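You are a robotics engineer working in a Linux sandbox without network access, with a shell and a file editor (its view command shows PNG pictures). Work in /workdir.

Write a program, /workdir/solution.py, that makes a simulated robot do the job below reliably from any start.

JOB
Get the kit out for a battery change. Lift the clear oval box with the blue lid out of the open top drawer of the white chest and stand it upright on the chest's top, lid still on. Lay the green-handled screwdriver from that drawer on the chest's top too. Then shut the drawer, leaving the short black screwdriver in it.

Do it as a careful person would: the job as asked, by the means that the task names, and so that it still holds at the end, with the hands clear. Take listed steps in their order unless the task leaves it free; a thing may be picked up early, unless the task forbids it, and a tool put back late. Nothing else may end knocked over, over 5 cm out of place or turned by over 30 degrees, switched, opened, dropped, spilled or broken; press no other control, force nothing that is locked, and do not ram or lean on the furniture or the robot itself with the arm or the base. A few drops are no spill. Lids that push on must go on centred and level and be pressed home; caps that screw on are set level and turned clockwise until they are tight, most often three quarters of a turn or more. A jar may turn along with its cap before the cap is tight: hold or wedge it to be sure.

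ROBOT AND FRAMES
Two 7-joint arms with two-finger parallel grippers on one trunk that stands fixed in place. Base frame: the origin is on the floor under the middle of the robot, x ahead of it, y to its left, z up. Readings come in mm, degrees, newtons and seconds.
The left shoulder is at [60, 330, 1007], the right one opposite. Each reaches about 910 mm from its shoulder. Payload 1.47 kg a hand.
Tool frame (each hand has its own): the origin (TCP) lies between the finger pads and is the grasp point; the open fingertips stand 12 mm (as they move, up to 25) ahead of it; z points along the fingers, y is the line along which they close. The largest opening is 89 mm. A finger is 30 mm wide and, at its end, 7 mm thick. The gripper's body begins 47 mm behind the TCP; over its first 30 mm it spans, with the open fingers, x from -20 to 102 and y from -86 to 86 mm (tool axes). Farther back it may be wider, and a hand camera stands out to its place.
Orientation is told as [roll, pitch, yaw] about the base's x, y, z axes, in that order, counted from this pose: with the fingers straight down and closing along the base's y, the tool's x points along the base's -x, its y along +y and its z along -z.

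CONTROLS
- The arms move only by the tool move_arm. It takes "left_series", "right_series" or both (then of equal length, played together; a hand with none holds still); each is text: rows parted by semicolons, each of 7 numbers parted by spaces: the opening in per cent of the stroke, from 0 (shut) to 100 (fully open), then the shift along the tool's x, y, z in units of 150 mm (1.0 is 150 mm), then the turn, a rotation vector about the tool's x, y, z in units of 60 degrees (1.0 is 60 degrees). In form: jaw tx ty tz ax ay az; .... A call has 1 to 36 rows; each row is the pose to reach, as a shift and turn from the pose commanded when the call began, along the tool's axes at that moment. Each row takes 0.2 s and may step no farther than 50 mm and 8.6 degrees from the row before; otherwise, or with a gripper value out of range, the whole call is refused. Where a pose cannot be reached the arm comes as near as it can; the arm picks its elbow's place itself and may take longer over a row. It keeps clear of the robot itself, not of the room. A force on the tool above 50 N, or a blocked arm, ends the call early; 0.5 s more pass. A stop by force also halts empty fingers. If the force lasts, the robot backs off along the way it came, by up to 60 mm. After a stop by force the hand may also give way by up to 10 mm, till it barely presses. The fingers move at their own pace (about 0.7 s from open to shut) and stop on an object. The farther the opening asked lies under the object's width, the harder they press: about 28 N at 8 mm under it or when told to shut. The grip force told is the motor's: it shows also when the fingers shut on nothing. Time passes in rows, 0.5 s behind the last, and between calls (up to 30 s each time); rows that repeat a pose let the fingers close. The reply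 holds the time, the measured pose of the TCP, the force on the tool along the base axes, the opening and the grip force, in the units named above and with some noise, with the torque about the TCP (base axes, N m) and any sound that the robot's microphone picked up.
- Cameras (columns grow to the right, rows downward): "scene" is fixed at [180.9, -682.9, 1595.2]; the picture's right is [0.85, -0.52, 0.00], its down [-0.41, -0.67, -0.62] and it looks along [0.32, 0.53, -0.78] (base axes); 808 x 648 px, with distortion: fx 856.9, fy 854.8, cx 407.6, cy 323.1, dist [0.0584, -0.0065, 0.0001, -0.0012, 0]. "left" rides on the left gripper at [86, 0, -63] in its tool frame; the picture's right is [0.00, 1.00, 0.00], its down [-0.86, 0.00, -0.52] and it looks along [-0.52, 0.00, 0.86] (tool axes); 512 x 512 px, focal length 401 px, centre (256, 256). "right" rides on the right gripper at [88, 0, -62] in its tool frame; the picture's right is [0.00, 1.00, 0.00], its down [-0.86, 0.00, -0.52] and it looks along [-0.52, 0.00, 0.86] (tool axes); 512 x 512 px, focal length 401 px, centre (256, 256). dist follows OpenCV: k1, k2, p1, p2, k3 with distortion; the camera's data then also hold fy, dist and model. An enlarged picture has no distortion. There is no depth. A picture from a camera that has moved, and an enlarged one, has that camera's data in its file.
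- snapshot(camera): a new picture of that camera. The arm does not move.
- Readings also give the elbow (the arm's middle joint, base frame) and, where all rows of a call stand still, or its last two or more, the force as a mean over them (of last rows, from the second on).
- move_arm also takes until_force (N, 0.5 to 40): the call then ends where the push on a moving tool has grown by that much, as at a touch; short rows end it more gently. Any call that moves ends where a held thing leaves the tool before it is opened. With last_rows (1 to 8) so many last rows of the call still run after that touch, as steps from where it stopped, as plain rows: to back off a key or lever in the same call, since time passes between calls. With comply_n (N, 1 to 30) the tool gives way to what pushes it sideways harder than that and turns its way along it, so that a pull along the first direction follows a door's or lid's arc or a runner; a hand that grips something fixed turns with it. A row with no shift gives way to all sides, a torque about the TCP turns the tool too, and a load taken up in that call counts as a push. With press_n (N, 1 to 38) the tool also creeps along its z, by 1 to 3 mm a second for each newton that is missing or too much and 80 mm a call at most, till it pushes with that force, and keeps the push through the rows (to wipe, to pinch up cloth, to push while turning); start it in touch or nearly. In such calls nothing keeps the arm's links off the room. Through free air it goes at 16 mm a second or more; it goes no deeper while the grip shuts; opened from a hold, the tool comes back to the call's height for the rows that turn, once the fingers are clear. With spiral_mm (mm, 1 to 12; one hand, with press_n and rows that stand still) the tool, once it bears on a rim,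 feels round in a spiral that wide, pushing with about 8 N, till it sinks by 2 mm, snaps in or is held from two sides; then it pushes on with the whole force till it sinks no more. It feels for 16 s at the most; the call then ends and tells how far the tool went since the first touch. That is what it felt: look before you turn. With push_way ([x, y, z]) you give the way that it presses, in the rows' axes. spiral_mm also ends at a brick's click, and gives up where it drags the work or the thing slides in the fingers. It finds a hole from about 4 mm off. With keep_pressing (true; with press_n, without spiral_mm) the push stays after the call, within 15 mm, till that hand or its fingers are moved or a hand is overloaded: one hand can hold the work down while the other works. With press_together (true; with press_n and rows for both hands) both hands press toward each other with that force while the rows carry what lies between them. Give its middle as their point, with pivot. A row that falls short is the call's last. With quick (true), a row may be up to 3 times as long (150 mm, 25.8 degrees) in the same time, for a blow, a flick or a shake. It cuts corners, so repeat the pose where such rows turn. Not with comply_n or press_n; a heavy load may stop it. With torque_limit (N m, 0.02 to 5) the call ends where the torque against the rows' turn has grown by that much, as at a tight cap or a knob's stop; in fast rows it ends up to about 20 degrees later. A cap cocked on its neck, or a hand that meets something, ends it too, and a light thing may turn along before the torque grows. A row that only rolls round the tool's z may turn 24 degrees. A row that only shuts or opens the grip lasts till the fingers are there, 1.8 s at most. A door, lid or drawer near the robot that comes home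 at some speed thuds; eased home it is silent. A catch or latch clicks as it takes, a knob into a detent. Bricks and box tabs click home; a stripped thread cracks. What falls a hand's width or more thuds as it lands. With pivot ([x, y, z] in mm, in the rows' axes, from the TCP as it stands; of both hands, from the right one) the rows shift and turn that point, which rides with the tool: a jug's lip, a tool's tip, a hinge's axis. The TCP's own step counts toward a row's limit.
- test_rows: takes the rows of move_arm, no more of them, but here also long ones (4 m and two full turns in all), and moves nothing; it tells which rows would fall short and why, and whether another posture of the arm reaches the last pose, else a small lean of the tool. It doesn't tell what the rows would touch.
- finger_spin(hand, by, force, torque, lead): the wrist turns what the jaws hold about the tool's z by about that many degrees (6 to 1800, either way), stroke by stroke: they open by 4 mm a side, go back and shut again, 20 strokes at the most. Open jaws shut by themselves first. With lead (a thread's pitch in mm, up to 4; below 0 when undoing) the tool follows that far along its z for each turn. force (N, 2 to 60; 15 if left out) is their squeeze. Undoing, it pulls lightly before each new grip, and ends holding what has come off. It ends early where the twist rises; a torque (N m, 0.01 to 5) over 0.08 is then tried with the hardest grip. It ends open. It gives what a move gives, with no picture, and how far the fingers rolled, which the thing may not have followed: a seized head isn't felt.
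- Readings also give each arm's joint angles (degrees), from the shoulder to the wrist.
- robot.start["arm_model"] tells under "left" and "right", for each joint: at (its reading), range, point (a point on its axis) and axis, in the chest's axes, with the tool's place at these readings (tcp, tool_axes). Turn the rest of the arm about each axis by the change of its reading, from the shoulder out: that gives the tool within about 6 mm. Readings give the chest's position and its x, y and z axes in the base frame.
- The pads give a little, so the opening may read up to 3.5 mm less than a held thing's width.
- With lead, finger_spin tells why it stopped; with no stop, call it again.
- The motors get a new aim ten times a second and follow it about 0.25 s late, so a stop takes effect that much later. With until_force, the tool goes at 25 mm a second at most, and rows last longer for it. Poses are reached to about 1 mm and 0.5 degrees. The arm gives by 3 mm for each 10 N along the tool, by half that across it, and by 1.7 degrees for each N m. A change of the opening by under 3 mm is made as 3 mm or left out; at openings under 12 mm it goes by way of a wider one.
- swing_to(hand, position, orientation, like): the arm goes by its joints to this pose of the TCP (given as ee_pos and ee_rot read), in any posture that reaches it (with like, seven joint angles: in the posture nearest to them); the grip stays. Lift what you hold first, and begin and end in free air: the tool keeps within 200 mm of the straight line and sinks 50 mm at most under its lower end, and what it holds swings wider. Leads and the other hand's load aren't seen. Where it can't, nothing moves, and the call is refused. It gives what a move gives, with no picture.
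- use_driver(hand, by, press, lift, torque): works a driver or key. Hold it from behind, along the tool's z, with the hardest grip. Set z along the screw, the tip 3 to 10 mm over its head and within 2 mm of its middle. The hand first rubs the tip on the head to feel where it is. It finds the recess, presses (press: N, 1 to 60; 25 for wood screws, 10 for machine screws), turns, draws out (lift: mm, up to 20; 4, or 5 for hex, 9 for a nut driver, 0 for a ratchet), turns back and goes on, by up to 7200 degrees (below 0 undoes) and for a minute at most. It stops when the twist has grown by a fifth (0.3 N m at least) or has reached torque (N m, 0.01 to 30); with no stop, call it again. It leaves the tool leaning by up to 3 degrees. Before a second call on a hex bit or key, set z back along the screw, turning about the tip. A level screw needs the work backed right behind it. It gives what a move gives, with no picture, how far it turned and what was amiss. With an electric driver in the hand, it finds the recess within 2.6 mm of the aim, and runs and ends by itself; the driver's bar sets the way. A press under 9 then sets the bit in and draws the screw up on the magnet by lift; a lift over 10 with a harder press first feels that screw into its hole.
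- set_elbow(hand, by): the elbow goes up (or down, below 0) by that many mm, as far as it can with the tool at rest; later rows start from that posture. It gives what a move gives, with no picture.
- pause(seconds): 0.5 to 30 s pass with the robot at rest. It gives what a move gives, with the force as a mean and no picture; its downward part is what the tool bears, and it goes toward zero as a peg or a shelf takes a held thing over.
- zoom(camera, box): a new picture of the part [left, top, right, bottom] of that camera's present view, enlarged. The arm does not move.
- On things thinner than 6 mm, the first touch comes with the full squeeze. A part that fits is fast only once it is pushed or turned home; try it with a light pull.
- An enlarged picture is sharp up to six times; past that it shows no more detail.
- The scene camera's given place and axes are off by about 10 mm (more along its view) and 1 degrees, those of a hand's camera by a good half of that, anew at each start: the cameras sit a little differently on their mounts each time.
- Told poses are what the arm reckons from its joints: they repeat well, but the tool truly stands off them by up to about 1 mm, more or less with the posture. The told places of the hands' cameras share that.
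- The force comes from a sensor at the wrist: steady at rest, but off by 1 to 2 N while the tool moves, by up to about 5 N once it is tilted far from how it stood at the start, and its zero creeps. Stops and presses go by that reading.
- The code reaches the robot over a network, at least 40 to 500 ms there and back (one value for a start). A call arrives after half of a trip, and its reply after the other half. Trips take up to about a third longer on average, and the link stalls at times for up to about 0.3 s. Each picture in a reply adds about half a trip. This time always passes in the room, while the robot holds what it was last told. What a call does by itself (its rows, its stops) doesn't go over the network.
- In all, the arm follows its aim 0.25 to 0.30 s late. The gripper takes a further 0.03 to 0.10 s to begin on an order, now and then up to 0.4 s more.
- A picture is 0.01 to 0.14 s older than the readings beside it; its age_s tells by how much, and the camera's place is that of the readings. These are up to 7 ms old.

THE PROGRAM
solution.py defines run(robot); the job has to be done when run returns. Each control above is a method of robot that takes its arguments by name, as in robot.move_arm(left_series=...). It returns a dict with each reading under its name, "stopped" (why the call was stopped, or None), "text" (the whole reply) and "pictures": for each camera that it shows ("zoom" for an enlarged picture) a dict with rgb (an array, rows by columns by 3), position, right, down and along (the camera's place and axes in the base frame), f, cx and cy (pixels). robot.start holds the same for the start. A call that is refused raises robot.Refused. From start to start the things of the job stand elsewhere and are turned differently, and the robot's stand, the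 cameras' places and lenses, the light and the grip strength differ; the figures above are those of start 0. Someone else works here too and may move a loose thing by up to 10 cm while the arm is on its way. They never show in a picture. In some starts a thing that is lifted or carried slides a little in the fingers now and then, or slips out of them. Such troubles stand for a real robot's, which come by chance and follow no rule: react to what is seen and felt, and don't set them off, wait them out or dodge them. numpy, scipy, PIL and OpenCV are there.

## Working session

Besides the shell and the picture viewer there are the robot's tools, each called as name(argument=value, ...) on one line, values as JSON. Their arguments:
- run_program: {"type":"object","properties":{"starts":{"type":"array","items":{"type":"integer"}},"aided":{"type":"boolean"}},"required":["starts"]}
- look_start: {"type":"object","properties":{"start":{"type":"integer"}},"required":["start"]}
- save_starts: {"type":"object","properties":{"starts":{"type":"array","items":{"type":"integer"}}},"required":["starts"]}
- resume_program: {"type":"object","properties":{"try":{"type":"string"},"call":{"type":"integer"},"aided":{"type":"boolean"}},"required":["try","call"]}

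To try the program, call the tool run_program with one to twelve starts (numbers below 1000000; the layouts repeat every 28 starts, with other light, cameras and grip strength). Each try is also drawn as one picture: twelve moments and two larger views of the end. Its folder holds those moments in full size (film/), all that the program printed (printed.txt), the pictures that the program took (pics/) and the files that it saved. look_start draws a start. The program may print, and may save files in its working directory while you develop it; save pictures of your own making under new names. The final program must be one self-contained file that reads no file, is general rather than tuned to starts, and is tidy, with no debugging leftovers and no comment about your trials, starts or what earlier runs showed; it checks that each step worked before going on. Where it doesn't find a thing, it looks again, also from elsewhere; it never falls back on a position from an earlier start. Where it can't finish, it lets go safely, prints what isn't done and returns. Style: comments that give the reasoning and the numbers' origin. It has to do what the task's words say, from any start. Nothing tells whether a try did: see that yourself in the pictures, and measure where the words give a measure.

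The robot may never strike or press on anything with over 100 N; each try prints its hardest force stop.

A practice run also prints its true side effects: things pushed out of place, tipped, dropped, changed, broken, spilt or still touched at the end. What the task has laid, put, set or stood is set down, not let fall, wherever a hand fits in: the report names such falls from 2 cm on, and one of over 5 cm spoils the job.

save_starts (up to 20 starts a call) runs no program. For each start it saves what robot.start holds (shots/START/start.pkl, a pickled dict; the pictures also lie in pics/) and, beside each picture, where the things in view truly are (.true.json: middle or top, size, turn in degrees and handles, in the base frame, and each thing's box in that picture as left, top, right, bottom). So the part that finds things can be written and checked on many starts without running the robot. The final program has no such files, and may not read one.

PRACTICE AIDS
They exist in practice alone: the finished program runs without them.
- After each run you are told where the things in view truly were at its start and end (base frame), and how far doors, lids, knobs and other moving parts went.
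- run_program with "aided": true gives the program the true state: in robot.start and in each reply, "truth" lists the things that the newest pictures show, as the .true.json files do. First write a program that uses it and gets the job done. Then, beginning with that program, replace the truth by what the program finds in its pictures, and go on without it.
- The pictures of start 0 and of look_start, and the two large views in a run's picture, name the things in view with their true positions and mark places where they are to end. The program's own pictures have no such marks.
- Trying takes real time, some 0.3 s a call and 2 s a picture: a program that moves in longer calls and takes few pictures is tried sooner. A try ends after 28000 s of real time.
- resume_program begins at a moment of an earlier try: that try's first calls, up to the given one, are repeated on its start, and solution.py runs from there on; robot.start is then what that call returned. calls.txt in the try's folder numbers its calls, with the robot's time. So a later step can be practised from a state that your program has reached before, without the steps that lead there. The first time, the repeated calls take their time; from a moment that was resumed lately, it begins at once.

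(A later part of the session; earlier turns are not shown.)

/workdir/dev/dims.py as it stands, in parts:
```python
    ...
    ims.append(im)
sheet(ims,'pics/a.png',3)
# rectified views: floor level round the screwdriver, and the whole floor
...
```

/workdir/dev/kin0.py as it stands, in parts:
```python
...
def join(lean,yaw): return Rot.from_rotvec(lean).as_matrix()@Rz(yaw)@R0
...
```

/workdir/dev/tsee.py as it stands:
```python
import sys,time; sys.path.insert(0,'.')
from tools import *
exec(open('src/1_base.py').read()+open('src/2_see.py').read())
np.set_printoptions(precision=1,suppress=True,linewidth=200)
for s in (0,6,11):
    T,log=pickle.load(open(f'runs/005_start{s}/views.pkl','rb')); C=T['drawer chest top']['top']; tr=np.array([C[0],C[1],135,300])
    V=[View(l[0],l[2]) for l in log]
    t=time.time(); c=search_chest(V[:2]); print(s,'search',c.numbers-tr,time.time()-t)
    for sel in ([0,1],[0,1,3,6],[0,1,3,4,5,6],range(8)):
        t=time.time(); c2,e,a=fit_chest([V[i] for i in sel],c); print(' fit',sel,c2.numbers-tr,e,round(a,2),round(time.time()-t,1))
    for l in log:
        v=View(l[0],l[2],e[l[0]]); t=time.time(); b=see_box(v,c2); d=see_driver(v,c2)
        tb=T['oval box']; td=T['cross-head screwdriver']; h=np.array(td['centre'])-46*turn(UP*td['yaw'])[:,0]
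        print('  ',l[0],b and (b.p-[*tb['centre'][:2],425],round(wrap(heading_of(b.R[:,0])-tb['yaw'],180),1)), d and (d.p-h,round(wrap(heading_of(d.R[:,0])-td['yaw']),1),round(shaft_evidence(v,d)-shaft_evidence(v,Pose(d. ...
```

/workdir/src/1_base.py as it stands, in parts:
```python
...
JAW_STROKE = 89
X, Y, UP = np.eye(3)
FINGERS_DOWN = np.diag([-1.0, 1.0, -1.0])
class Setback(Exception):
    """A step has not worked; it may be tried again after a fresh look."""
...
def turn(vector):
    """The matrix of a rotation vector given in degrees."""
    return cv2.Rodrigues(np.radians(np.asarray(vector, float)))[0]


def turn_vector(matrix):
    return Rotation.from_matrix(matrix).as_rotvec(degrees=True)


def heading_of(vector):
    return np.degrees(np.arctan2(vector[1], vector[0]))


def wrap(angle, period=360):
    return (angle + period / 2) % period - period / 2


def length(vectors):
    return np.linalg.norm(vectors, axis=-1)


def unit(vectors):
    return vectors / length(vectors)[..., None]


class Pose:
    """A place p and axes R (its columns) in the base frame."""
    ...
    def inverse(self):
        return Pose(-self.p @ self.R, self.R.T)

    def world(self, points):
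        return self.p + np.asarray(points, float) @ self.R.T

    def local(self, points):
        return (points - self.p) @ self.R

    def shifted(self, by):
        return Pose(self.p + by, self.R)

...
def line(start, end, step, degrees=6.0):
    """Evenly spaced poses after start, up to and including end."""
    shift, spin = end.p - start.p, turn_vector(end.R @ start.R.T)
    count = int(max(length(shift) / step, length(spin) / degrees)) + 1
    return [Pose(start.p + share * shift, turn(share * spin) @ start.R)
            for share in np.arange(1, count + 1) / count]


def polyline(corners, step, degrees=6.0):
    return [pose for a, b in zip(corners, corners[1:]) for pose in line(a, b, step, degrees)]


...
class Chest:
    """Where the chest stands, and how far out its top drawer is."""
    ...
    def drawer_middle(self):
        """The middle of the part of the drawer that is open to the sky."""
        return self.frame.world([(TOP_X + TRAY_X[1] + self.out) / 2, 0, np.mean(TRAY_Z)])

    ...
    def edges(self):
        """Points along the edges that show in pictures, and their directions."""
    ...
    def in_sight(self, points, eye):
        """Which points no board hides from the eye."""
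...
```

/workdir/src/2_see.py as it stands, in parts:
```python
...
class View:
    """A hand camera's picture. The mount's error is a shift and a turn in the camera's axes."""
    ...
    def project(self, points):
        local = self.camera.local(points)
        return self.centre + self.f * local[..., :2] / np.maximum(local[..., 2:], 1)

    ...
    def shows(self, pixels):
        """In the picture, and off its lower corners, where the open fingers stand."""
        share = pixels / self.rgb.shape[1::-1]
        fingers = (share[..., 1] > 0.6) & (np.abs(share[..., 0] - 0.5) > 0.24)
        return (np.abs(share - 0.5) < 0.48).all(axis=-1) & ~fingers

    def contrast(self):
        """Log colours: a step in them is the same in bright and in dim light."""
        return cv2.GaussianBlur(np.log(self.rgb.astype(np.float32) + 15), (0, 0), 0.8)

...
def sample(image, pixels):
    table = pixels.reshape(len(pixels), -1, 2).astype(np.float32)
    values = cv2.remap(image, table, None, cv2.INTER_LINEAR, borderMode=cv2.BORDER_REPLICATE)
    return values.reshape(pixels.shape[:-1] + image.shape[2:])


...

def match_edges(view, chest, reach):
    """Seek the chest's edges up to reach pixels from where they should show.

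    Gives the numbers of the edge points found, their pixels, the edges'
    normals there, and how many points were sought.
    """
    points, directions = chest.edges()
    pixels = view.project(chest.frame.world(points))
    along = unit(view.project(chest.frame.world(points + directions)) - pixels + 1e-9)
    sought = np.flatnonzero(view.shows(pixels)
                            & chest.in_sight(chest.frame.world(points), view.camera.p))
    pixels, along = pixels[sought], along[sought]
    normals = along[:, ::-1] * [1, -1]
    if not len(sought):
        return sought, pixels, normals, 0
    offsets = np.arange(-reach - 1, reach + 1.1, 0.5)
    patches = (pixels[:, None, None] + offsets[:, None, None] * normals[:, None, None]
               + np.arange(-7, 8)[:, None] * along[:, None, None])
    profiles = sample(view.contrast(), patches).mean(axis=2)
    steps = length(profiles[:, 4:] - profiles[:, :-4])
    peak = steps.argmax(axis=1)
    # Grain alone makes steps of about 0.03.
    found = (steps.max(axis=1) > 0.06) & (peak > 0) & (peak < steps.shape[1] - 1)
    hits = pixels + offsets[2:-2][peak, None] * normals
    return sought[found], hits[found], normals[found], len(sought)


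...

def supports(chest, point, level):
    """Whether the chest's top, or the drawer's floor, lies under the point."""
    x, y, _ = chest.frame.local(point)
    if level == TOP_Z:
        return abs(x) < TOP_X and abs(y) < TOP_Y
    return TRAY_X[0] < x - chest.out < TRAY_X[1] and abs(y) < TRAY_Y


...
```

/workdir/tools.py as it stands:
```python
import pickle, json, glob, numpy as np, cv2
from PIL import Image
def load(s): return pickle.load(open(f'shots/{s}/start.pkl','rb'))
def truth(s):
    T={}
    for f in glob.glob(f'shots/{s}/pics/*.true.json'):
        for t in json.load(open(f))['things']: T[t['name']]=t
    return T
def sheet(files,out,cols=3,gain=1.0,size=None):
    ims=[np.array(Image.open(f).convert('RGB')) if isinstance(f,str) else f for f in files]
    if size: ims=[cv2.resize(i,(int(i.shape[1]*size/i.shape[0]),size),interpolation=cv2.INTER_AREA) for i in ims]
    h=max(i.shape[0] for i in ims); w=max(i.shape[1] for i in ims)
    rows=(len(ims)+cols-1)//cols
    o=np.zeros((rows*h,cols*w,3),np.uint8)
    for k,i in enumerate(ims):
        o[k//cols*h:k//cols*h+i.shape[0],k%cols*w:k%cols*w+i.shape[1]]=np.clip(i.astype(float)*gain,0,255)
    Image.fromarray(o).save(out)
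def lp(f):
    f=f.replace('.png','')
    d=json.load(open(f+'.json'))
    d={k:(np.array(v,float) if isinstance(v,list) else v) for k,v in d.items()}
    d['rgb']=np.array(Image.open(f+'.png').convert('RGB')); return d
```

```bash
cd /workdir; python3 - <<'E'
s=open('src/2_see.py').read()
a=s.index('def match_edges'); b=s.index('def supports')
s=s[:a]+'''class EdgeProbe:
    """A picture's colour steps across the chest's edges, up to reach pixels to either side."""

    def __init__(self, view, chest, reach):
        points, directions = chest.edges()
        places = chest.frame.world(points)
        pixels = view.project(places)
        along = unit(view.project(chest.frame.world(points + directions)) - pixels + 1e-9)
        normals = along[:, ::-1] * [1, -1]
        offsets = np.arange(-reach - 1.5, reach + 1.6, 0.5)
        patches = (pixels[:, None, None] + offsets[:, None, None] * normals[:, None, None]
                   + np.arange(-7, 8)[:, None] * along[:, None, None])
        profiles = sample(view.contrast(), patches).mean(axis=2)
        steps = length(profiles[:, 4:] - profiles[:, :-4])
        # Only a step's peak counts, and only above 0.05: grain alone makes about 0.03.
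        peaks = steps[:, 1:-1] >= np.maximum(np.maximum(steps[:, 2:], steps[:, :-2]), 0.05)
        self.which = np.flatnonzero(view.shows(pixels) & chest.in_sight(places, view.camera.p))
        self.pixels, self.normals = pixels[self.which], normals[self.which]
        self.offsets, self.steps = offsets[3:-3], (steps[:, 1:-1] * peaks)[self.which]

    def predict(self, view, places):
        """The offsets at which the edge points would show if they stood at these places."""
        return ((view.project(places[self.which]) - self.pixels) * self.normals).sum(axis=1)

    def match(self, expected, within):
        """Which edge points have a step near the offset expected, and the steps' offsets."""
        steps = self.steps * (np.abs(self.offsets - np.reshape(expected, (-1, 1))) <= within)
        return steps.max(axis=1) > 0, self.offsets[steps.argmax(axis=1)]

    def align(self, view, chest):
        """The offsets for the small shift and turn that brings the most edges onto steps.

        All are tried, as a board's two edges are easily taken for each other.
        """
        places = chest.frame.world(chest.edges()[0])
        spin = np.cross(UP, places - chest.drawer_middle()) * np.radians(1)
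        slopes = np.array([self.predict(view, places + move) for move in (X, Y, UP, spin)])
        aside = np.arange(-26, 27, 2)
        trials = np.array(list(itertools.product(
            aside, aside, np.arange(-15, 16, 5), np.arange(-2.1, 2.2, 0.7))))
        bell = np.exp(-np.subtract.outer(self.offsets, self.offsets) ** 2 / 4)
        evidence = np.minimum(self.steps, 0.15) @ bell
        score = np.zeros(len(trials))
        for slope, row in zip(slopes.T, evidence):
            score += np.interp(trials @ slope, self.offsets, row, 0, 0)
        return trials[score.argmax()] @ slopes


def edge_agreement(views, chest):
    """The share of the chest's edge points that show where they should."""
    found = np.concatenate([EdgeProbe(view, chest, 1.5).match(0, 1.5)[0] for view in views])
    return found.sum() / max(len(found), 50)


def fit_chest(views, chest):
    """Refine the chest's place together with the errors of both cameras' mounts."""
    spread = np.tile([5, 5, 5, 0.5, 0.5, 0.5], 2)       # as the robot's data give them

    def unpack(numbers):
        errors = {"left": numbers[4:10], "right": numbers[10:]}
        return Chest(*numbers[:4]), errors, [View(v.hand, v.picture, errors[v.hand]) for v in views]

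    def misfit(numbers, probes, matches):
        trial, _, corrected = unpack(numbers)
        places = trial.frame.world(trial.edges()[0])
        gaps = np.concatenate([(probe.predict(view, places) - offsets)[found] for
                               view, probe, (found, offsets) in zip(corrected, probes, matches)])
        # Gaps of over 2 pixels are false matches, and weigh no more for being wide.
        return np.concatenate([2 * np.tanh(gaps / 2), numbers[4:] / spread,
                               (numbers[:4] - chest.numbers) / 20])

    numbers = np.concatenate([chest.numbers, np.zeros(12)])
    told = unpack(numbers)[2]
    probes = [EdgeProbe(view, chest, 36) for view in told]
    aligned = [probe.align(view, chest) for view, probe in zip(told, probes)]
    matches = [probe.match(offsets, 3) for probe, offsets in zip(probes, aligned)]
    for _ in range(3):
        numbers = least_squares(misfit, numbers, args=(probes, matches), x_scale="jac").x
        fitted, errors, corrected = unpack(numbers)
        probes = [EdgeProbe(view, fitted, 3) for view in corrected]
        matches = [probe.match(0, 3) for probe in probes]
    return fitted, errors, edge_agreement(corrected, fitted)


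'''+s[b:]
s=s.replace('''    def misfit(numbers, probes, matches):''','''    def misfit(numbers, probes, matches, wide):''')
s=s.replace('''        # Gaps of over 2 pixels are false matches, and weigh no more for being wide.
        return np.concatenate([2 * np.tanh(gaps / 2), numbers''','''        # Wide gaps are false matches, and weigh no more for being wider.
        return np.concatenate([wide * np.tanh(gaps / wide), numbers''')
s=s.replace('''    for _ in range(3):
        numbers = least_squares(misfit, numbers, args=(probes, matches), x''','''    for wide in (50, 3, 2):
        numbers = least_squares(misfit, numbers, args=(probes, matches, wide), x''')
open('src/2_see.py','w').write(s)
E
python3 dev/tsee.py | sed 's/np.float64//g; s/array//g'
```

```text
0 search [-0.3  8.1  1.   0. ] 0.6705343723297119
 fit [0, 1] [-4.8  2.5  0.2 -1.4] {'left': ([-5.3, -0.6,  3.8, -0.2, -0.1,  0.2]), 'right': ([-0.5,  7.9, -1.7, -0.1, -0.4,  0. ])} 0.99 0.2
 fit [0, 1, 3, 6] [-3.3 -3.3 -0.7 -2. ] {'left': ([ 3.7,  3.6,  6.8, -0.2, -0.6,  1. ]), 'right': ([ 1.7,  8. , -2.1, -0.1, -0.9,  0.9])} 0.96 0.4
 fit [0, 1, 3, 4, 5, 6] [-1.2 -0.1 -0.2 -1.8] {'left': ([-1.2,  3.3,  6.3, -0.2, -0.1,  0.6]), 'right': ([-3.3,  6.9,  1.1, -0.4, -0.5,  0.4])} 0.98 0.7
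 fit range(0, 8) [-1.   1.2  0.1 -1.4] {'left': ([-7.3,  3.9,  5.5, -0. ,  0.4,  0.3]), 'right': ([-4.5,  8.5,  0.6, -0.2, -0.3,  0.2])} 0.88 0.9
   left (([ 0.8, -1.7, -1.8]), (2.2)) None 0.1
   right (([ 0.1, -0.9, -1.1]), (-2.0)) None 0.1
   left (([-2. , -0.4,  1.7]), (0.7)) (([-1.3, -2.1,  0. ]), (-0.1), (9.1)) 0.2
   left (([ 2.6,  2.4, -2.6]), (0.9)) (([ 1.8, -0.1,  0. ]), (-0.2), (9.1)) 0.1
   left (([ 4.2, -1.9, -1.8]), (0.5)) (([ 2.7, -3.2,  0. ]), (0.4), (10.9)) 0.2
   right (([-0.1,  1.4, -3.1]), (1.0)) (([-1. ,  0.5,  0. ]), (0.5), (7.9)) 0.1
   right (([-0.6, -1.1, -0.3]), (0.1)) (([-0.7, -2.7,  0. ]), (-0.3), (10.0)) 0.2
   right (([-0.2, -0.4,  1.1]), (0.7)) (([ 0.4, -2.5,  0. ]), (0.9), (9.9)) 0.1
6 search [-6.  -4.3  0.   0. ] 0.6062874794006348
 fit [0, 1] [-4.2 -1.8 -0.2 -1.1] {'left': ([ 0.4, -0.1, -4.5,  0.1,  0.4,  0.3]), 'right': ([-2.2,  0.1, -2.9,  0. ,  0.2,  0.2])} 1.0 0.3
 fit [0, 1, 3, 6] [-1.3 -5.  -0.8  0.7] {'left': ([-1.6, -0.3, -1.6, -0.1,  0.9,  0.8]), 'right': ([ 0.7,  2.4, -1. , -0. , -0.1,  0.8])} 0.94 0.4
 fit [0, 1, 3, 4, 5, 6] [-0.6 -0.4 -0.2 -1.2] {'left': ([-0.8, -0.8, -2.1, -0.1,  0.8,  0.4]), 'right': ([-1.7,  2. ,  0.8, -0.1,  0. ,  0.2])} 0.98 0.6
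 fit range(0, 8) [-0.5  0.4 -0.1 -1.4] {'left': ([ 0.6,  0.1, -1.7,  0. ,  0.6,  0.3]), 'right': ([-2. ,  2.8,  1. , -0. ,  0.1,  0.1])} 0.96 0.8
   left (([ 5.2, -4.9, -2.3]), (0.9)) None 0.1
   right (([-0.7, -3.4, -1. ]), (1.6)) (([ 0.1, -0.8,  0. ]), (0.8), (3.4)) 0.2
   left (([ 1. , -3.1, -1.4]), (0.0)) (([-0.4, -2.3,  0. ]), (0.3), (6.8)) 0.2
   left (([ 0.7, -1.9, -1.8]), (0.1)) (([-0.6, -1.4,  0. ]), (0.8), (9.5)) 0.2
   left (([ 1.7, -1.6, -2. ]), (0.3)) (([ 1.3, -0.9,  0. ]), (0.8), (5.4)) 0.2
   right (([ 1.4, -1.2, -1.2]), (-0.2)) (([ 0.4, -0.2,  0. ]), (-0.2), (7.0)) 0.1
   right (([ 0.9, -2.2, -1.2]), (0.3)) (([ 0.6, -0.8,  0. ]), (0.2), (9.7)) 0.2
   right (([ 2.7, -1.3, -1.8]), (0.5)) (([ 1.4, -0.3,  0. ]), (0.4), (11.5)) 0.1
11 search [1.3 9.5 0.  0. ] 0.6590368747711182
 fit [0, 1] [ 1.2  1.8 -0.3 -1.8] {'left': ([ 3.9,  0.7, -8.3,  0.3,  0.4, -0.3]), 'right': ([-1.9, -2.1, -5.3,  0.2, -0.3,  0.2])} 1.0 0.2
 fit [0, 1, 3, 6] [-1.   4.2  0.5 -1.5] {'left': ([-2.1, -1.8, -9.3,  0.3,  0.5, -1.1]), 'right': ([-6. , -4.4, -7.2,  0.2,  0.1, -0.6])} 0.99 0.4
 fit [0, 1, 3, 4, 5, 6] [-1.4  0.4 -0.   0.1] {'left': ([-5. , -2.3, -8.4,  0.1,  0.7, -0.6]), 'right': ([-2.9, -4.2, -9.2,  0.3, -0.1, -0.2])} 0.92 0.6
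 fit range(0, 8) [-2.3  1.9  0.1 -1.4] {'left': ([-1.4, -1.3, -7.4,  0.2,  0.4, -0.8]), 'right': ([ -3.1,  -4.8, -10.2,   0.3,  -0.1,  -0.3])} 0.84 0.9
   left (([ 0.8, -2.1, -3.7]), (-1.3)) (([-2.5, -3.6,  0. ]), (0.4), (5.1)) 0.2
   right (([-0.9,  0.1,  1. ]), (1.2)) (([-2.7,  0.7,  0. ]), (-0.6), (5.5)) 0.2
   left (([-2.8, -1.8, -2.6]), (-0.0)) (([-3.5, -2.4,  0. ]), (0.3), (8.5)) 0.1
   left (([-3.5, -0.1, -1.1]), (0.4)) (([-4.1,  0. ,  0. ]), (0.9), (6.8)) 0.2
   left (([-0.8,  0.9, -2.2]), (0.3)) (([-2.2, -0. ,  0. ]), (0.4), (6.7)) 0.2
   right (([ 0.6, -1.7,  3.4]), (0.4)) (([-0.9,  0.3,  0. ]), (1.0), (8.8)) 0.2
   right (([-0.7, -0. ,  2.3]), (-0.2)) (([-1.,  0.,  0.]), (0.4), (9.3)) 0.2
   right (([ 0.5, -0.1,  3. ]), (-0.5)) (([-0.2, -0.5,  0. ]), (0.5), (9.4)) 0.2
```

```bash
cd /workdir; cat > dev/t2.py <<'E'
import sys,time; sys.path.insert(0,'.')
from tools import *
exec(open('src/1_base.py').read()+open('src/2_see.py').read().replace("        return trials[score.argmax()] @ slopes","        print('   align',len(self.which),trials[score.argmax()],score.max()/len(self.which))\n        return trials[score.argmax()] @ slopes"))
np.set_printoptions(precision=1,suppress=True,linewidth=200)
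ims=[]
for s in (0,11):
    T,log=pickle.load(open(f'runs/005_start{s}/views.pkl','rb')); C=T['drawer chest top']['top']; tr=np.array([C[0],C[1],135,300])
    V=[View(l[0],l[2]) for l in log]
    c=Chest(*tr)
    for v in V:
        p=EdgeProbe(v,c,36); o=p.align(v,c); f,of=p.match(o,3)
        im=np.clip(v.rgb*1.5,0,255).astype(np.uint8)
        for a,k in zip(p.pixels+o[:,None]*p.normals,f): cv2.circle(im,tuple(np.round(a).astype(int)),2,(0,255,0) if k else (255,0,0),-1)
        ims.append(im)
sheet(ims,'pics/a.png',4,1,400)
E
python3 dev/t2.py
```

```text
   align 160 [-2.   6.   0.   0.7] 0.11912260067370217
   align 121 [-12.    0.  -10.    0.7] 0.1200302295497615
   align 81 [ 4.  6.  5. -0.] 0.10900278878917458
   align 83 [ 4.  -2.   5.   0.7] 0.10798271422360615
   align 100 [-6.  -2.   5.   0.7] 0.10566256062871965
   align 75 [ -4. -10.  -5.  -0.] 0.12558810666773876
   align 72 [ 8.  2. -5. -0.] 0.11641719169824419
   align 104 [-6.  10.  -5.   0.7] 0.09427521173995503
   align 159 [ 0.  -8.  -5.  -0.7] 0.1296809299601604
   align 113 [ 2.  8.  0. -0.] 0.13109917361676085
   align 79 [-4.  -6.  -5.  -0.7] 0.11857786867659784
   align 82 [ -6.    4.  -10.   -0.7] 0.10495523233925462
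   align 102 [-8.  14.  -5.  -0.7] 0.10977463054314081
   align 74 [-8.  8. -5. -0.] 0.12914323243155357
   align 73 [ -4.  -8. -10.  -0.] 0.12254077474145578
   align 86 [10.  0. -5. -0.] 0.10149720392126803
```

View /workdir/pics/a.png

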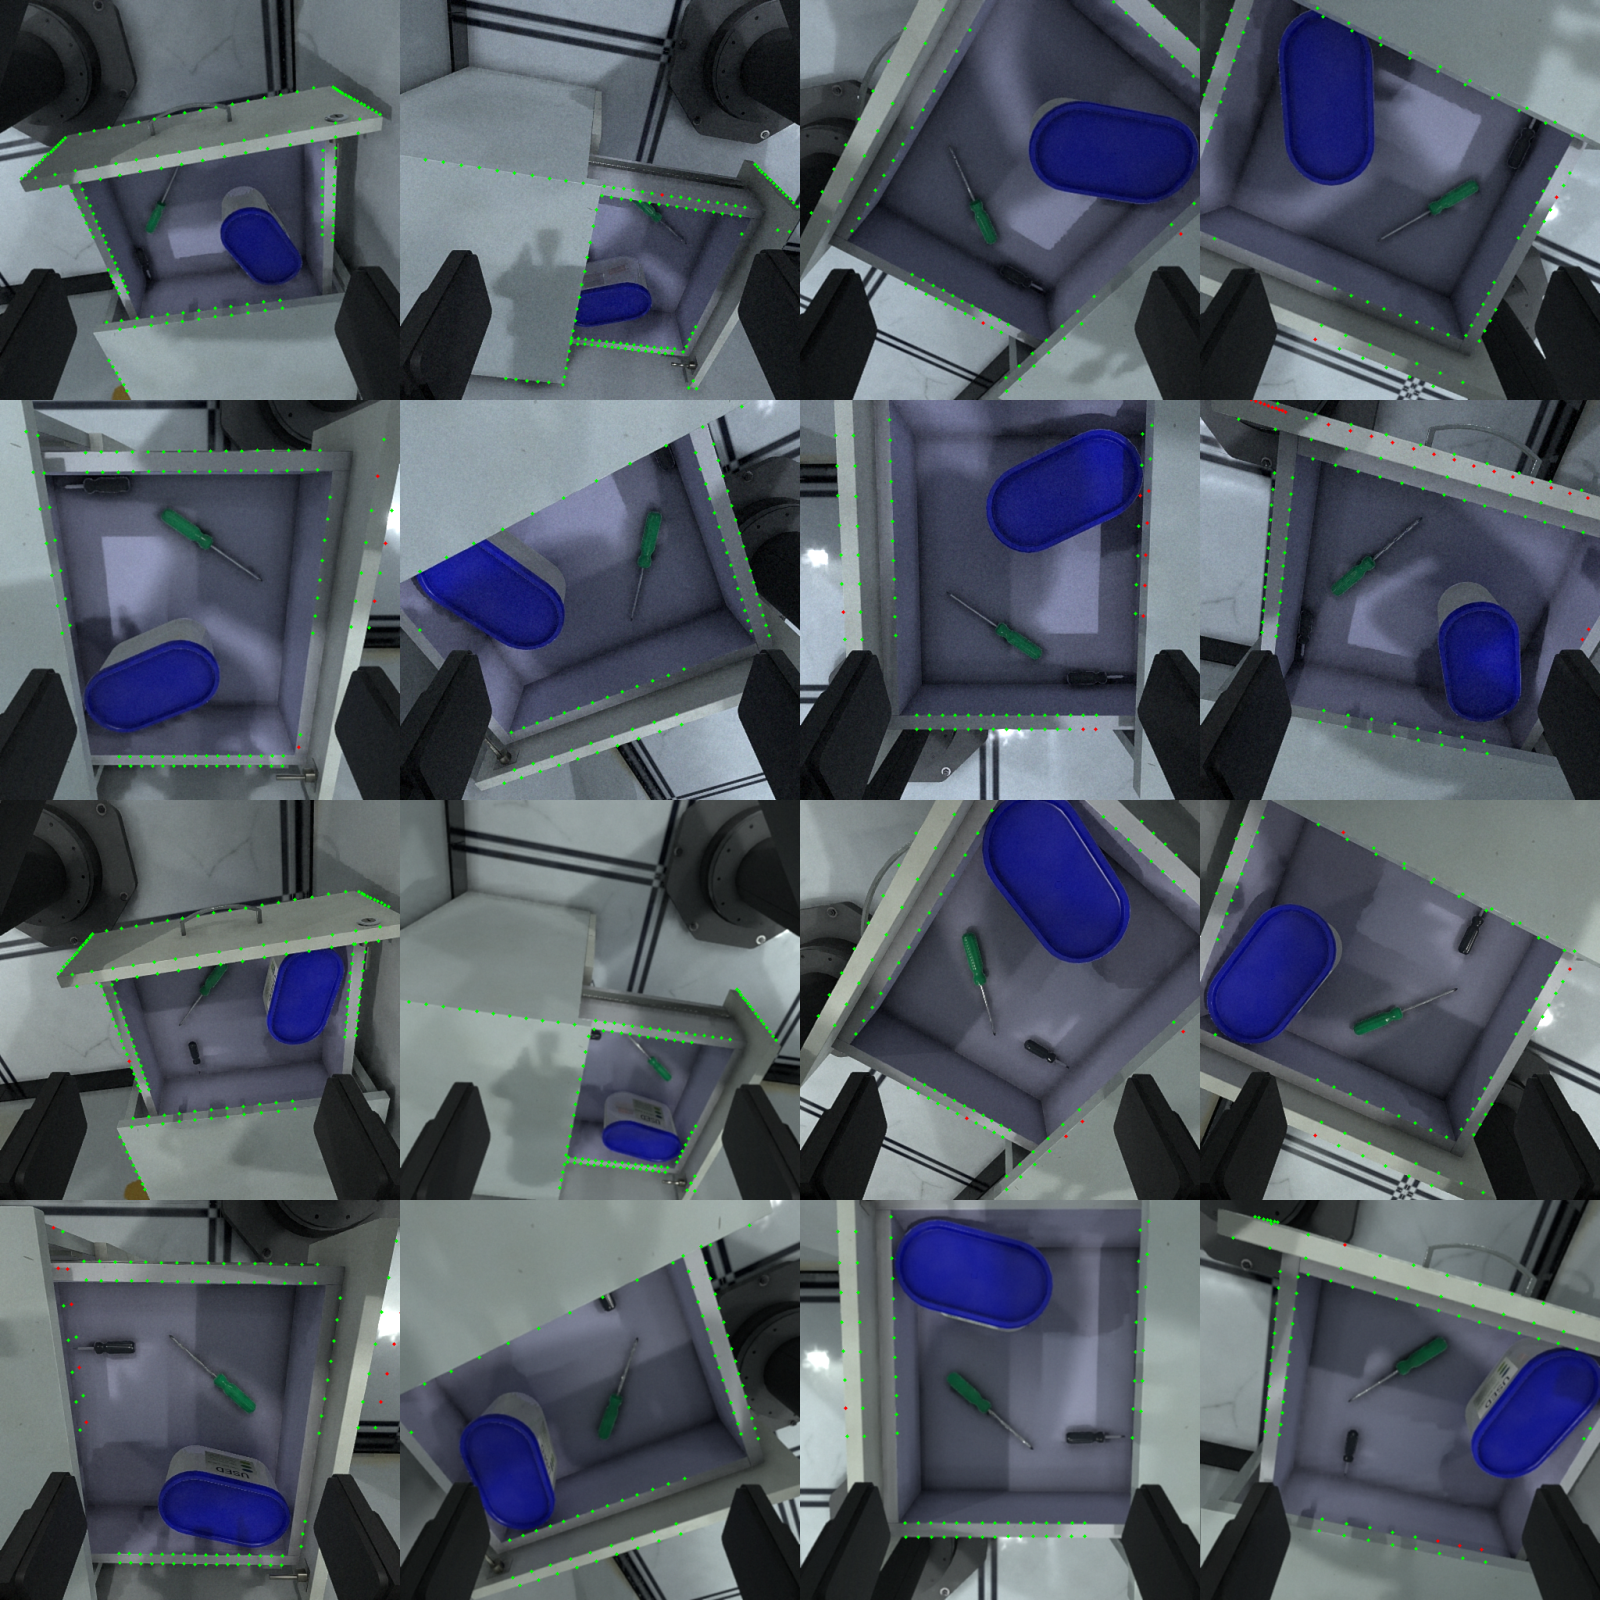

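```bash
cd /workdir; python3 - <<'E'
s=open('src/2_see.py').read()
s=s.replace('''    """A picture's colour steps across the chest's edges, up to reach pixels to either side."""

    def __init__(self, view, chest, reach):''','''    """A picture's colour steps across the chest's edges, up to 36 pixels to either side."""

    def __init__(self, view, chest):''')
s=s.replace("np.arange(-reach - 1.5, reach + 1.6, 0.5)","np.arange(-37.5, 37.6, 0.5)")
s=s.replace('''        # Only a step's peak counts, and only above 0.05: grain alone makes about 0.03.
        peaks = steps[:, 1:-1] >= np.maximum(np.maximum(steps[:, 2:], steps[:, :-2]), 0.05)
        self.which = np.flatnonzero(view.shows(pixels) & chest.in_sight(places, view.camera.p))
''','''        self.which = np.flatnonzero(view.shows(pixels) & chest.in_sight(places, view.camera.p))
        # Only a step's peak counts, and only as far as it stands out of the grain.
        grain = np.median(steps[self.which]) if len(self.which) else 0
        steps = np.maximum(steps - 2.5 * grain, 0)
        peaks = steps[:, 1:-1] >= np.maximum(steps[:, 2:], steps[:, :-2])
''')
s=s.replace("evidence = np.minimum(self.steps, 0.15) @ bell","evidence = (np.minimum(self.steps, 0.25)[:, None] * bell).max(axis=2)")
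s=s.replace("** 2 / 4)","** 2 / 8)")
s=s.replace("EdgeProbe(view, chest, 1.5)","EdgeProbe(view, chest)").replace("EdgeProbe(view, chest, 36)","EdgeProbe(view, chest)").replace("EdgeProbe(view, fitted, 3)","EdgeProbe(view, fitted)")
s=s.replace("for wide in (50, 3, 2):","for wide in (20, 3, 2):")
open('src/2_see.py','w').write(s)
E
python3 dev/tsee.py | sed 's/np.float64//g; s/array//g' | grep -v '^   '
cat > src/3_arm.py <<'E'
# -------------------------------------------------------------------- arms

def tip_reach(opening):
    """How far the fingertips stand ahead of the TCP: each finger swings on a 55 mm link."""
    return np.sqrt(55 ** 2 - (opening / 2 - 9) ** 2) - 30


def frame_points(sections):
    """Points on a body given by its rectangular sections (z, x from, x to, y from, y to)."""
    points = []
    for near, far in zip(sections, sections[1:]):
        for z, x0, x1, y0, y1 in np.linspace(near, far, int(abs(far[0] - near[0]) / 12) + 2):
            points += [(x, y, z) for x in (x0, x1) for y in np.linspace(y0, y1, 2 + int((y1 - y0) / 30))]
    return np.unique(points, axis=0)


def hand_points(opening):
    """The hand's outline in tool axes, as measured in the other hand's pictures."""
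    pad, tip = opening / 2, tip_reach(opening)
    openings = (0, 29, 53, 89)
    knuckle_y = np.interp(opening, openings, (52, 65, 75, 86))
    knuckle_z = np.interp(opening, openings, (-39, -45, -52, -68))
    finger = frame_points([(tip, -16, 16, pad, pad + 7), (tip - 12, -16, 16, pad, pad + 14),
                           (tip - 40, -16, 16, pad, pad + 19),
                           (knuckle_z, -8, 8, knuckle_y - 10, knuckle_y),
                           (knuckle_z - 20, -8, 8, 42, 55)])
    body = frame_points([(-46, -22, 22, -52, 52), (-140, -30, 30, -46, 46)])
    back = frame_points([(-80, -58, -30, -17, 17), (-120, -58, -30, -17, 17)])
    camera = frame_points([(-63, 92, 100, -14, 14), (-82, 72, 110, -14, 14),
                           (-100, 60, 86, -14, 14)])
    return np.vstack([finger, finger * [1, -1, 1], body, back, camera])


class Arm:
    """One arm: a model of it, its latest readings and its moves."""

    def __init__(self, robot, name, readings):
        self.robot, self.name, self.readings = robot, name, readings
        self.side = 1 if name == "left" else -1
        self.opening = JAW_STROKE
        self.mount_error = np.zeros(6)
        model = robot.start["arm_model"][name]
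        trunk = Pose(robot.start["chest position"], np.transpose(robot.start["chest axes"]))
        self.zero, self.limits = np.array(model["at"]), np.array(model["range"])
        self.points = trunk.world(model["point"])
        self.axes = unit(np.array(model["axis"]) @ trunk.R.T)
        self.tool = trunk @ Pose(model["tcp"], np.transpose(model["tool_axes"]))
        self.shoulder = self.points[0]
        self.camera = self.pose.inverse() @ View(name, robot.start["pictures"][name]).camera

    @property
    def pose(self):
        angles = Rotation.from_euler("xyz", self.readings[self.name + "_ee_rot"], degrees=True)
        return Pose(self.readings[self.name + "_ee_pos"], angles.as_matrix() @ FINGERS_DOWN)

    @property
    def joints(self):
        return np.array(self.readings[self.name + "_joint angles"])

    @property
    def width(self):
        return self.readings[self.name + "_gripper_width"]

    @property
    def force(self):
        return np.array(self.readings[self.name + "_wrist_force"])

    def forward(self, joints):
        """The tool's pose, and each joint's point and axis."""
        link, points, axes = Pose(np.zeros(3), np.eye(3)), [], []
        for point, axis, angle in zip(self.points, self.axes, joints - self.zero):
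            points.append(link.world(point))
            axes.append(link.R @ axis)
            R = link.R @ turn(axis * angle)
            link = Pose(points[-1] - R @ point, R)
        return link @ self.tool, np.array(points), np.array(axes)

    def solve(self, pose, joints):
        """The joints that reach the pose with the least motion, as the arm picks them, or None."""
        lever = 300         # so many mm weigh as much as a radian
        for _ in range(25):
            tool, points, axes = self.forward(joints)
            error = np.append((pose.p - tool.p) / lever, cv2.Rodrigues(pose.R @ tool.R.T)[0])
            if length(error) < 0.002:
                return joints
            jacobian = np.vstack([np.cross(axes, tool.p - points).T / lever, axes.T])
            change = jacobian.T @ np.linalg.solve(jacobian @ jacobian.T + 0.001 * np.eye(6), error)
            joints = joints + np.degrees(change) * min(1, 0.4 / np.abs(change).max())
        return None

    def at_ease(self, joints):
        """Off the joints' ends, where the arm throws its elbow about, and not quite stretched."""
        return (joints is not None and joints[3] > 36       # the elbow is straight at 23
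                and (np.abs(joints[:, None] - self.limits) > 7).all()
                and (self.limits[:, 0] < joints).all() and (joints < self.limits[:, 1]).all())

    def slack(self, pose):
        """How much farther the arm could reach: a quick test before solving.

        The wrist is 247 behind the TCP and 76 to one side; from there to
        the shoulder the arm spans 649, and 643 while it is at ease.
        """
        x, y, z = pose.local(self.shoulder)
        return 643 - np.hypot(np.hypot(x, y) - 76, z + 247)

    def posture(self, pose):
        """Joints for the pose with the elbow up, or None."""
        joints = np.array([0, 15, 0, 120, 0, 45, 0.0])
        joints[0] = heading_of(pose.world(-247 * UP) - self.shoulder) * self.axes[0, 2]
        tool, _, axes = self.forward(joints)
        joints[6] = turn_vector(pose.R @ tool.R.T) @ axes[6]
        joints = self.solve(pose, joints)
        if joints is not None:
            joints[6] = wrap(joints[6])
        return joints if self.at_ease(joints) else None

    def link_balls(self, joints):
        """Middles and radii of balls that cover the arm from the elbow to the hand."""
        tool, points, _ = self.forward(joints)
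        wrist = tool.world(np.outer([-150, -200, -250], UP))
        return (np.vstack([np.linspace(points[3], points[4], 5), wrist]),
                np.array([95, 95, 90, 85, 85, 56, 52, 52]))

    def call(self, control, **arguments):
        """Run a control and keep its readings; gives why it stopped early, or None."""
        try:
            reply = control(**arguments)
        except self.robot.Refused as refusal:
            raise Setback(f"the {self.name} arm refused a move: {refusal}") from None
        self.readings.update(reply)
        return reply["stopped"]

    def move(self, poses, **options):
        """Go through the poses, 0.2 s for each; gives why the move stopped early, or None."""
        for first in range(0, len(poses), 36):
            origin = self.pose.inverse()
            steps = [origin @ pose for pose in poses[first:first + 36]]
            rows = [[100 * self.opening / JAW_STROKE, *(step.p / 150), *(turn_vector(step.R) / 60)]
                    for step in steps]
            series = "; ".join(" ".join(f"{number:.5f}" for number in row) for row in rows)
            stopped = self.call(self.robot.move_arm, **{self.name + "_series": series}, **options)
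            if stopped:
                return stopped
        return None

    def go(self, *corners, step=20, degrees=6.0, **options):
        """Go through the corners in straight lines, and make sure of arriving."""
        stopped = self.move(polyline([self.pose, *corners], step, degrees), **options)
        if stopped or length(self.pose.p - corners[-1].p) > 8:
            raise Setback(f"the {self.name} hand didn't arrive: {stopped or 'it fell short'}")

    def creep(self, *corners):
        """Go slowly between the boards, ready to stop at a touch."""
        self.go(*corners, step=5, until_force=8)

    def touch(self, way, force, step=1.0):
        """Feel along the way; gives whether something was met.

        A stop comes 0.3 s late: at 1 mm a row, that adds 5 N at most along the tool.
        """
        start = self.pose
        return bool(self.move(line(start, start.shifted(way), step), until_force=force))

    def set_jaws(self, opening):
        self.opening = opening
        self.move([self.pose] * 3)

    def swing(self, pose, joints):
        angles = Rotation.from_matrix(pose.R @ FINGERS_DOWN).as_euler("xyz", degrees=True)
        stopped = self.call(self.robot.swing_to, hand=self.name, position=pose.p.tolist(),
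                            orientation=angles.tolist(), like=joints.tolist())
        if stopped:
            raise Setback(f"the {self.name} arm's swing was stopped: {stopped}")

    def look(self):
        picture = self.robot.snapshot(camera=self.name)["pictures"][self.name]
        return View(self.name, picture, self.mount_error)


E
```

```text
0 search [-0.3  8.1  1.   0. ] 0.7064275741577148
 fit [0, 1] [-4.9  2.5  0.2 -1.3] {'left': ([-5.3, -0.6,  3.7, -0.2, -0.1,  0.2]), 'right': ([-0.6,  7.6, -1.3, -0.2, -0.4,  0. ])} 0.98 0.4
 fit [0, 1, 3, 6] [-1.7 -1.6 -0.4 -1.6] {'left': ([ 1.8,  3.2,  6.5, -0.2, -0.4,  0.7]), 'right': ([-1.7,  7.5,  0.4, -0.3, -0.6,  0.6])} 0.97 0.6
 fit [0, 1, 3, 4, 5, 6] [-1.2 -0.3 -0.2 -1.7] {'left': ([-0.2,  3.3,  6.4, -0.2, -0.2,  0.6]), 'right': ([-3.4,  6.8,  1. , -0.4, -0.5,  0.5])} 0.97 0.9
 fit range(0, 8) [-1.  -0.  -0.2 -1.6] {'left': ([-1. ,  3. ,  6.5, -0.2, -0.1,  0.6]), 'right': ([-5. ,  8.5,  1.7, -0.2, -0.3,  0.5])} 0.96 1.3
6 search [-6.  -4.3  0.   0. ] 0.6531527042388916
 fit [0, 1] [-4.  -1.9 -0.2 -1.3] {'left': ([ 0.3,  0.1, -4.4,  0.1,  0.4,  0.3]), 'right': ([-1.9, -0. , -2.3, -0. ,  0.2,  0.2])} 0.99 0.4
 fit [0, 1, 3, 6] [-0.2  0.4 -0.1 -1.4] {'left': ([-0.7, -0.5, -2.2, -0. ,  0.8,  0.2]), 'right': ([-1.8,  2.1,  1.2, -0.1,  0. ,  0.1])} 0.97 0.6
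 fit [0, 1, 3, 4, 5, 6] [-0.2 -0.1 -0.1 -1. ] {'left': ([-0.8, -1.1, -2.4, -0.1,  0.8,  0.3]), 'right': ([-1.6,  1.9,  0.7, -0.1,  0. ,  0.1])} 0.98 0.9
 fit range(0, 8) [ 0.1  0.7 -0.  -1.1] {'left': ([-0.6, -0.7, -2.2, -0.1,  0.8,  0.2]), 'right': ([-2. ,  2.4,  1.1, -0.1,  0. , -0. ])} 0.98 1.3
11 search [1.3 9.5 0.  0. ] 0.6394534111022949
 fit [0, 1] [ 1.2  1.8 -0.3 -1.8] {'left': ([ 3.9,  0.7, -8.3,  0.3,  0.4, -0.3]), 'right': ([-1.9, -2.1, -5.3,  0.2, -0.3,  0.2])} 1.0 0.3
 fit [0, 1, 3, 6] [-0.9  4.2  0.5 -1.5] {'left': ([-2.1, -1.8, -9.3,  0.3,  0.5, -1.1]), 'right': ([-6.1, -4.4, -7.2,  0.2,  0.2, -0.6])} 0.99 0.6
 fit [0, 1, 3, 4, 5, 6] [-1.7  2.2  0.2 -1.3] {'left': ([-1.4, -2.3, -9.3,  0.2,  0.4, -0.8]), 'right': ([-3. , -3.7, -7.8,  0.3, -0.1, -0.4])} 0.98 0.9
 fit range(0, 8) [-1.9  1.9  0.1 -1.2] {'left': ([-0.5, -1.9, -9.1,  0.2,  0.3, -0.8]), 'right': ([-3.4, -5.2, -9.3,  0.2, -0.1, -0.3])} 0.93 1.2
```

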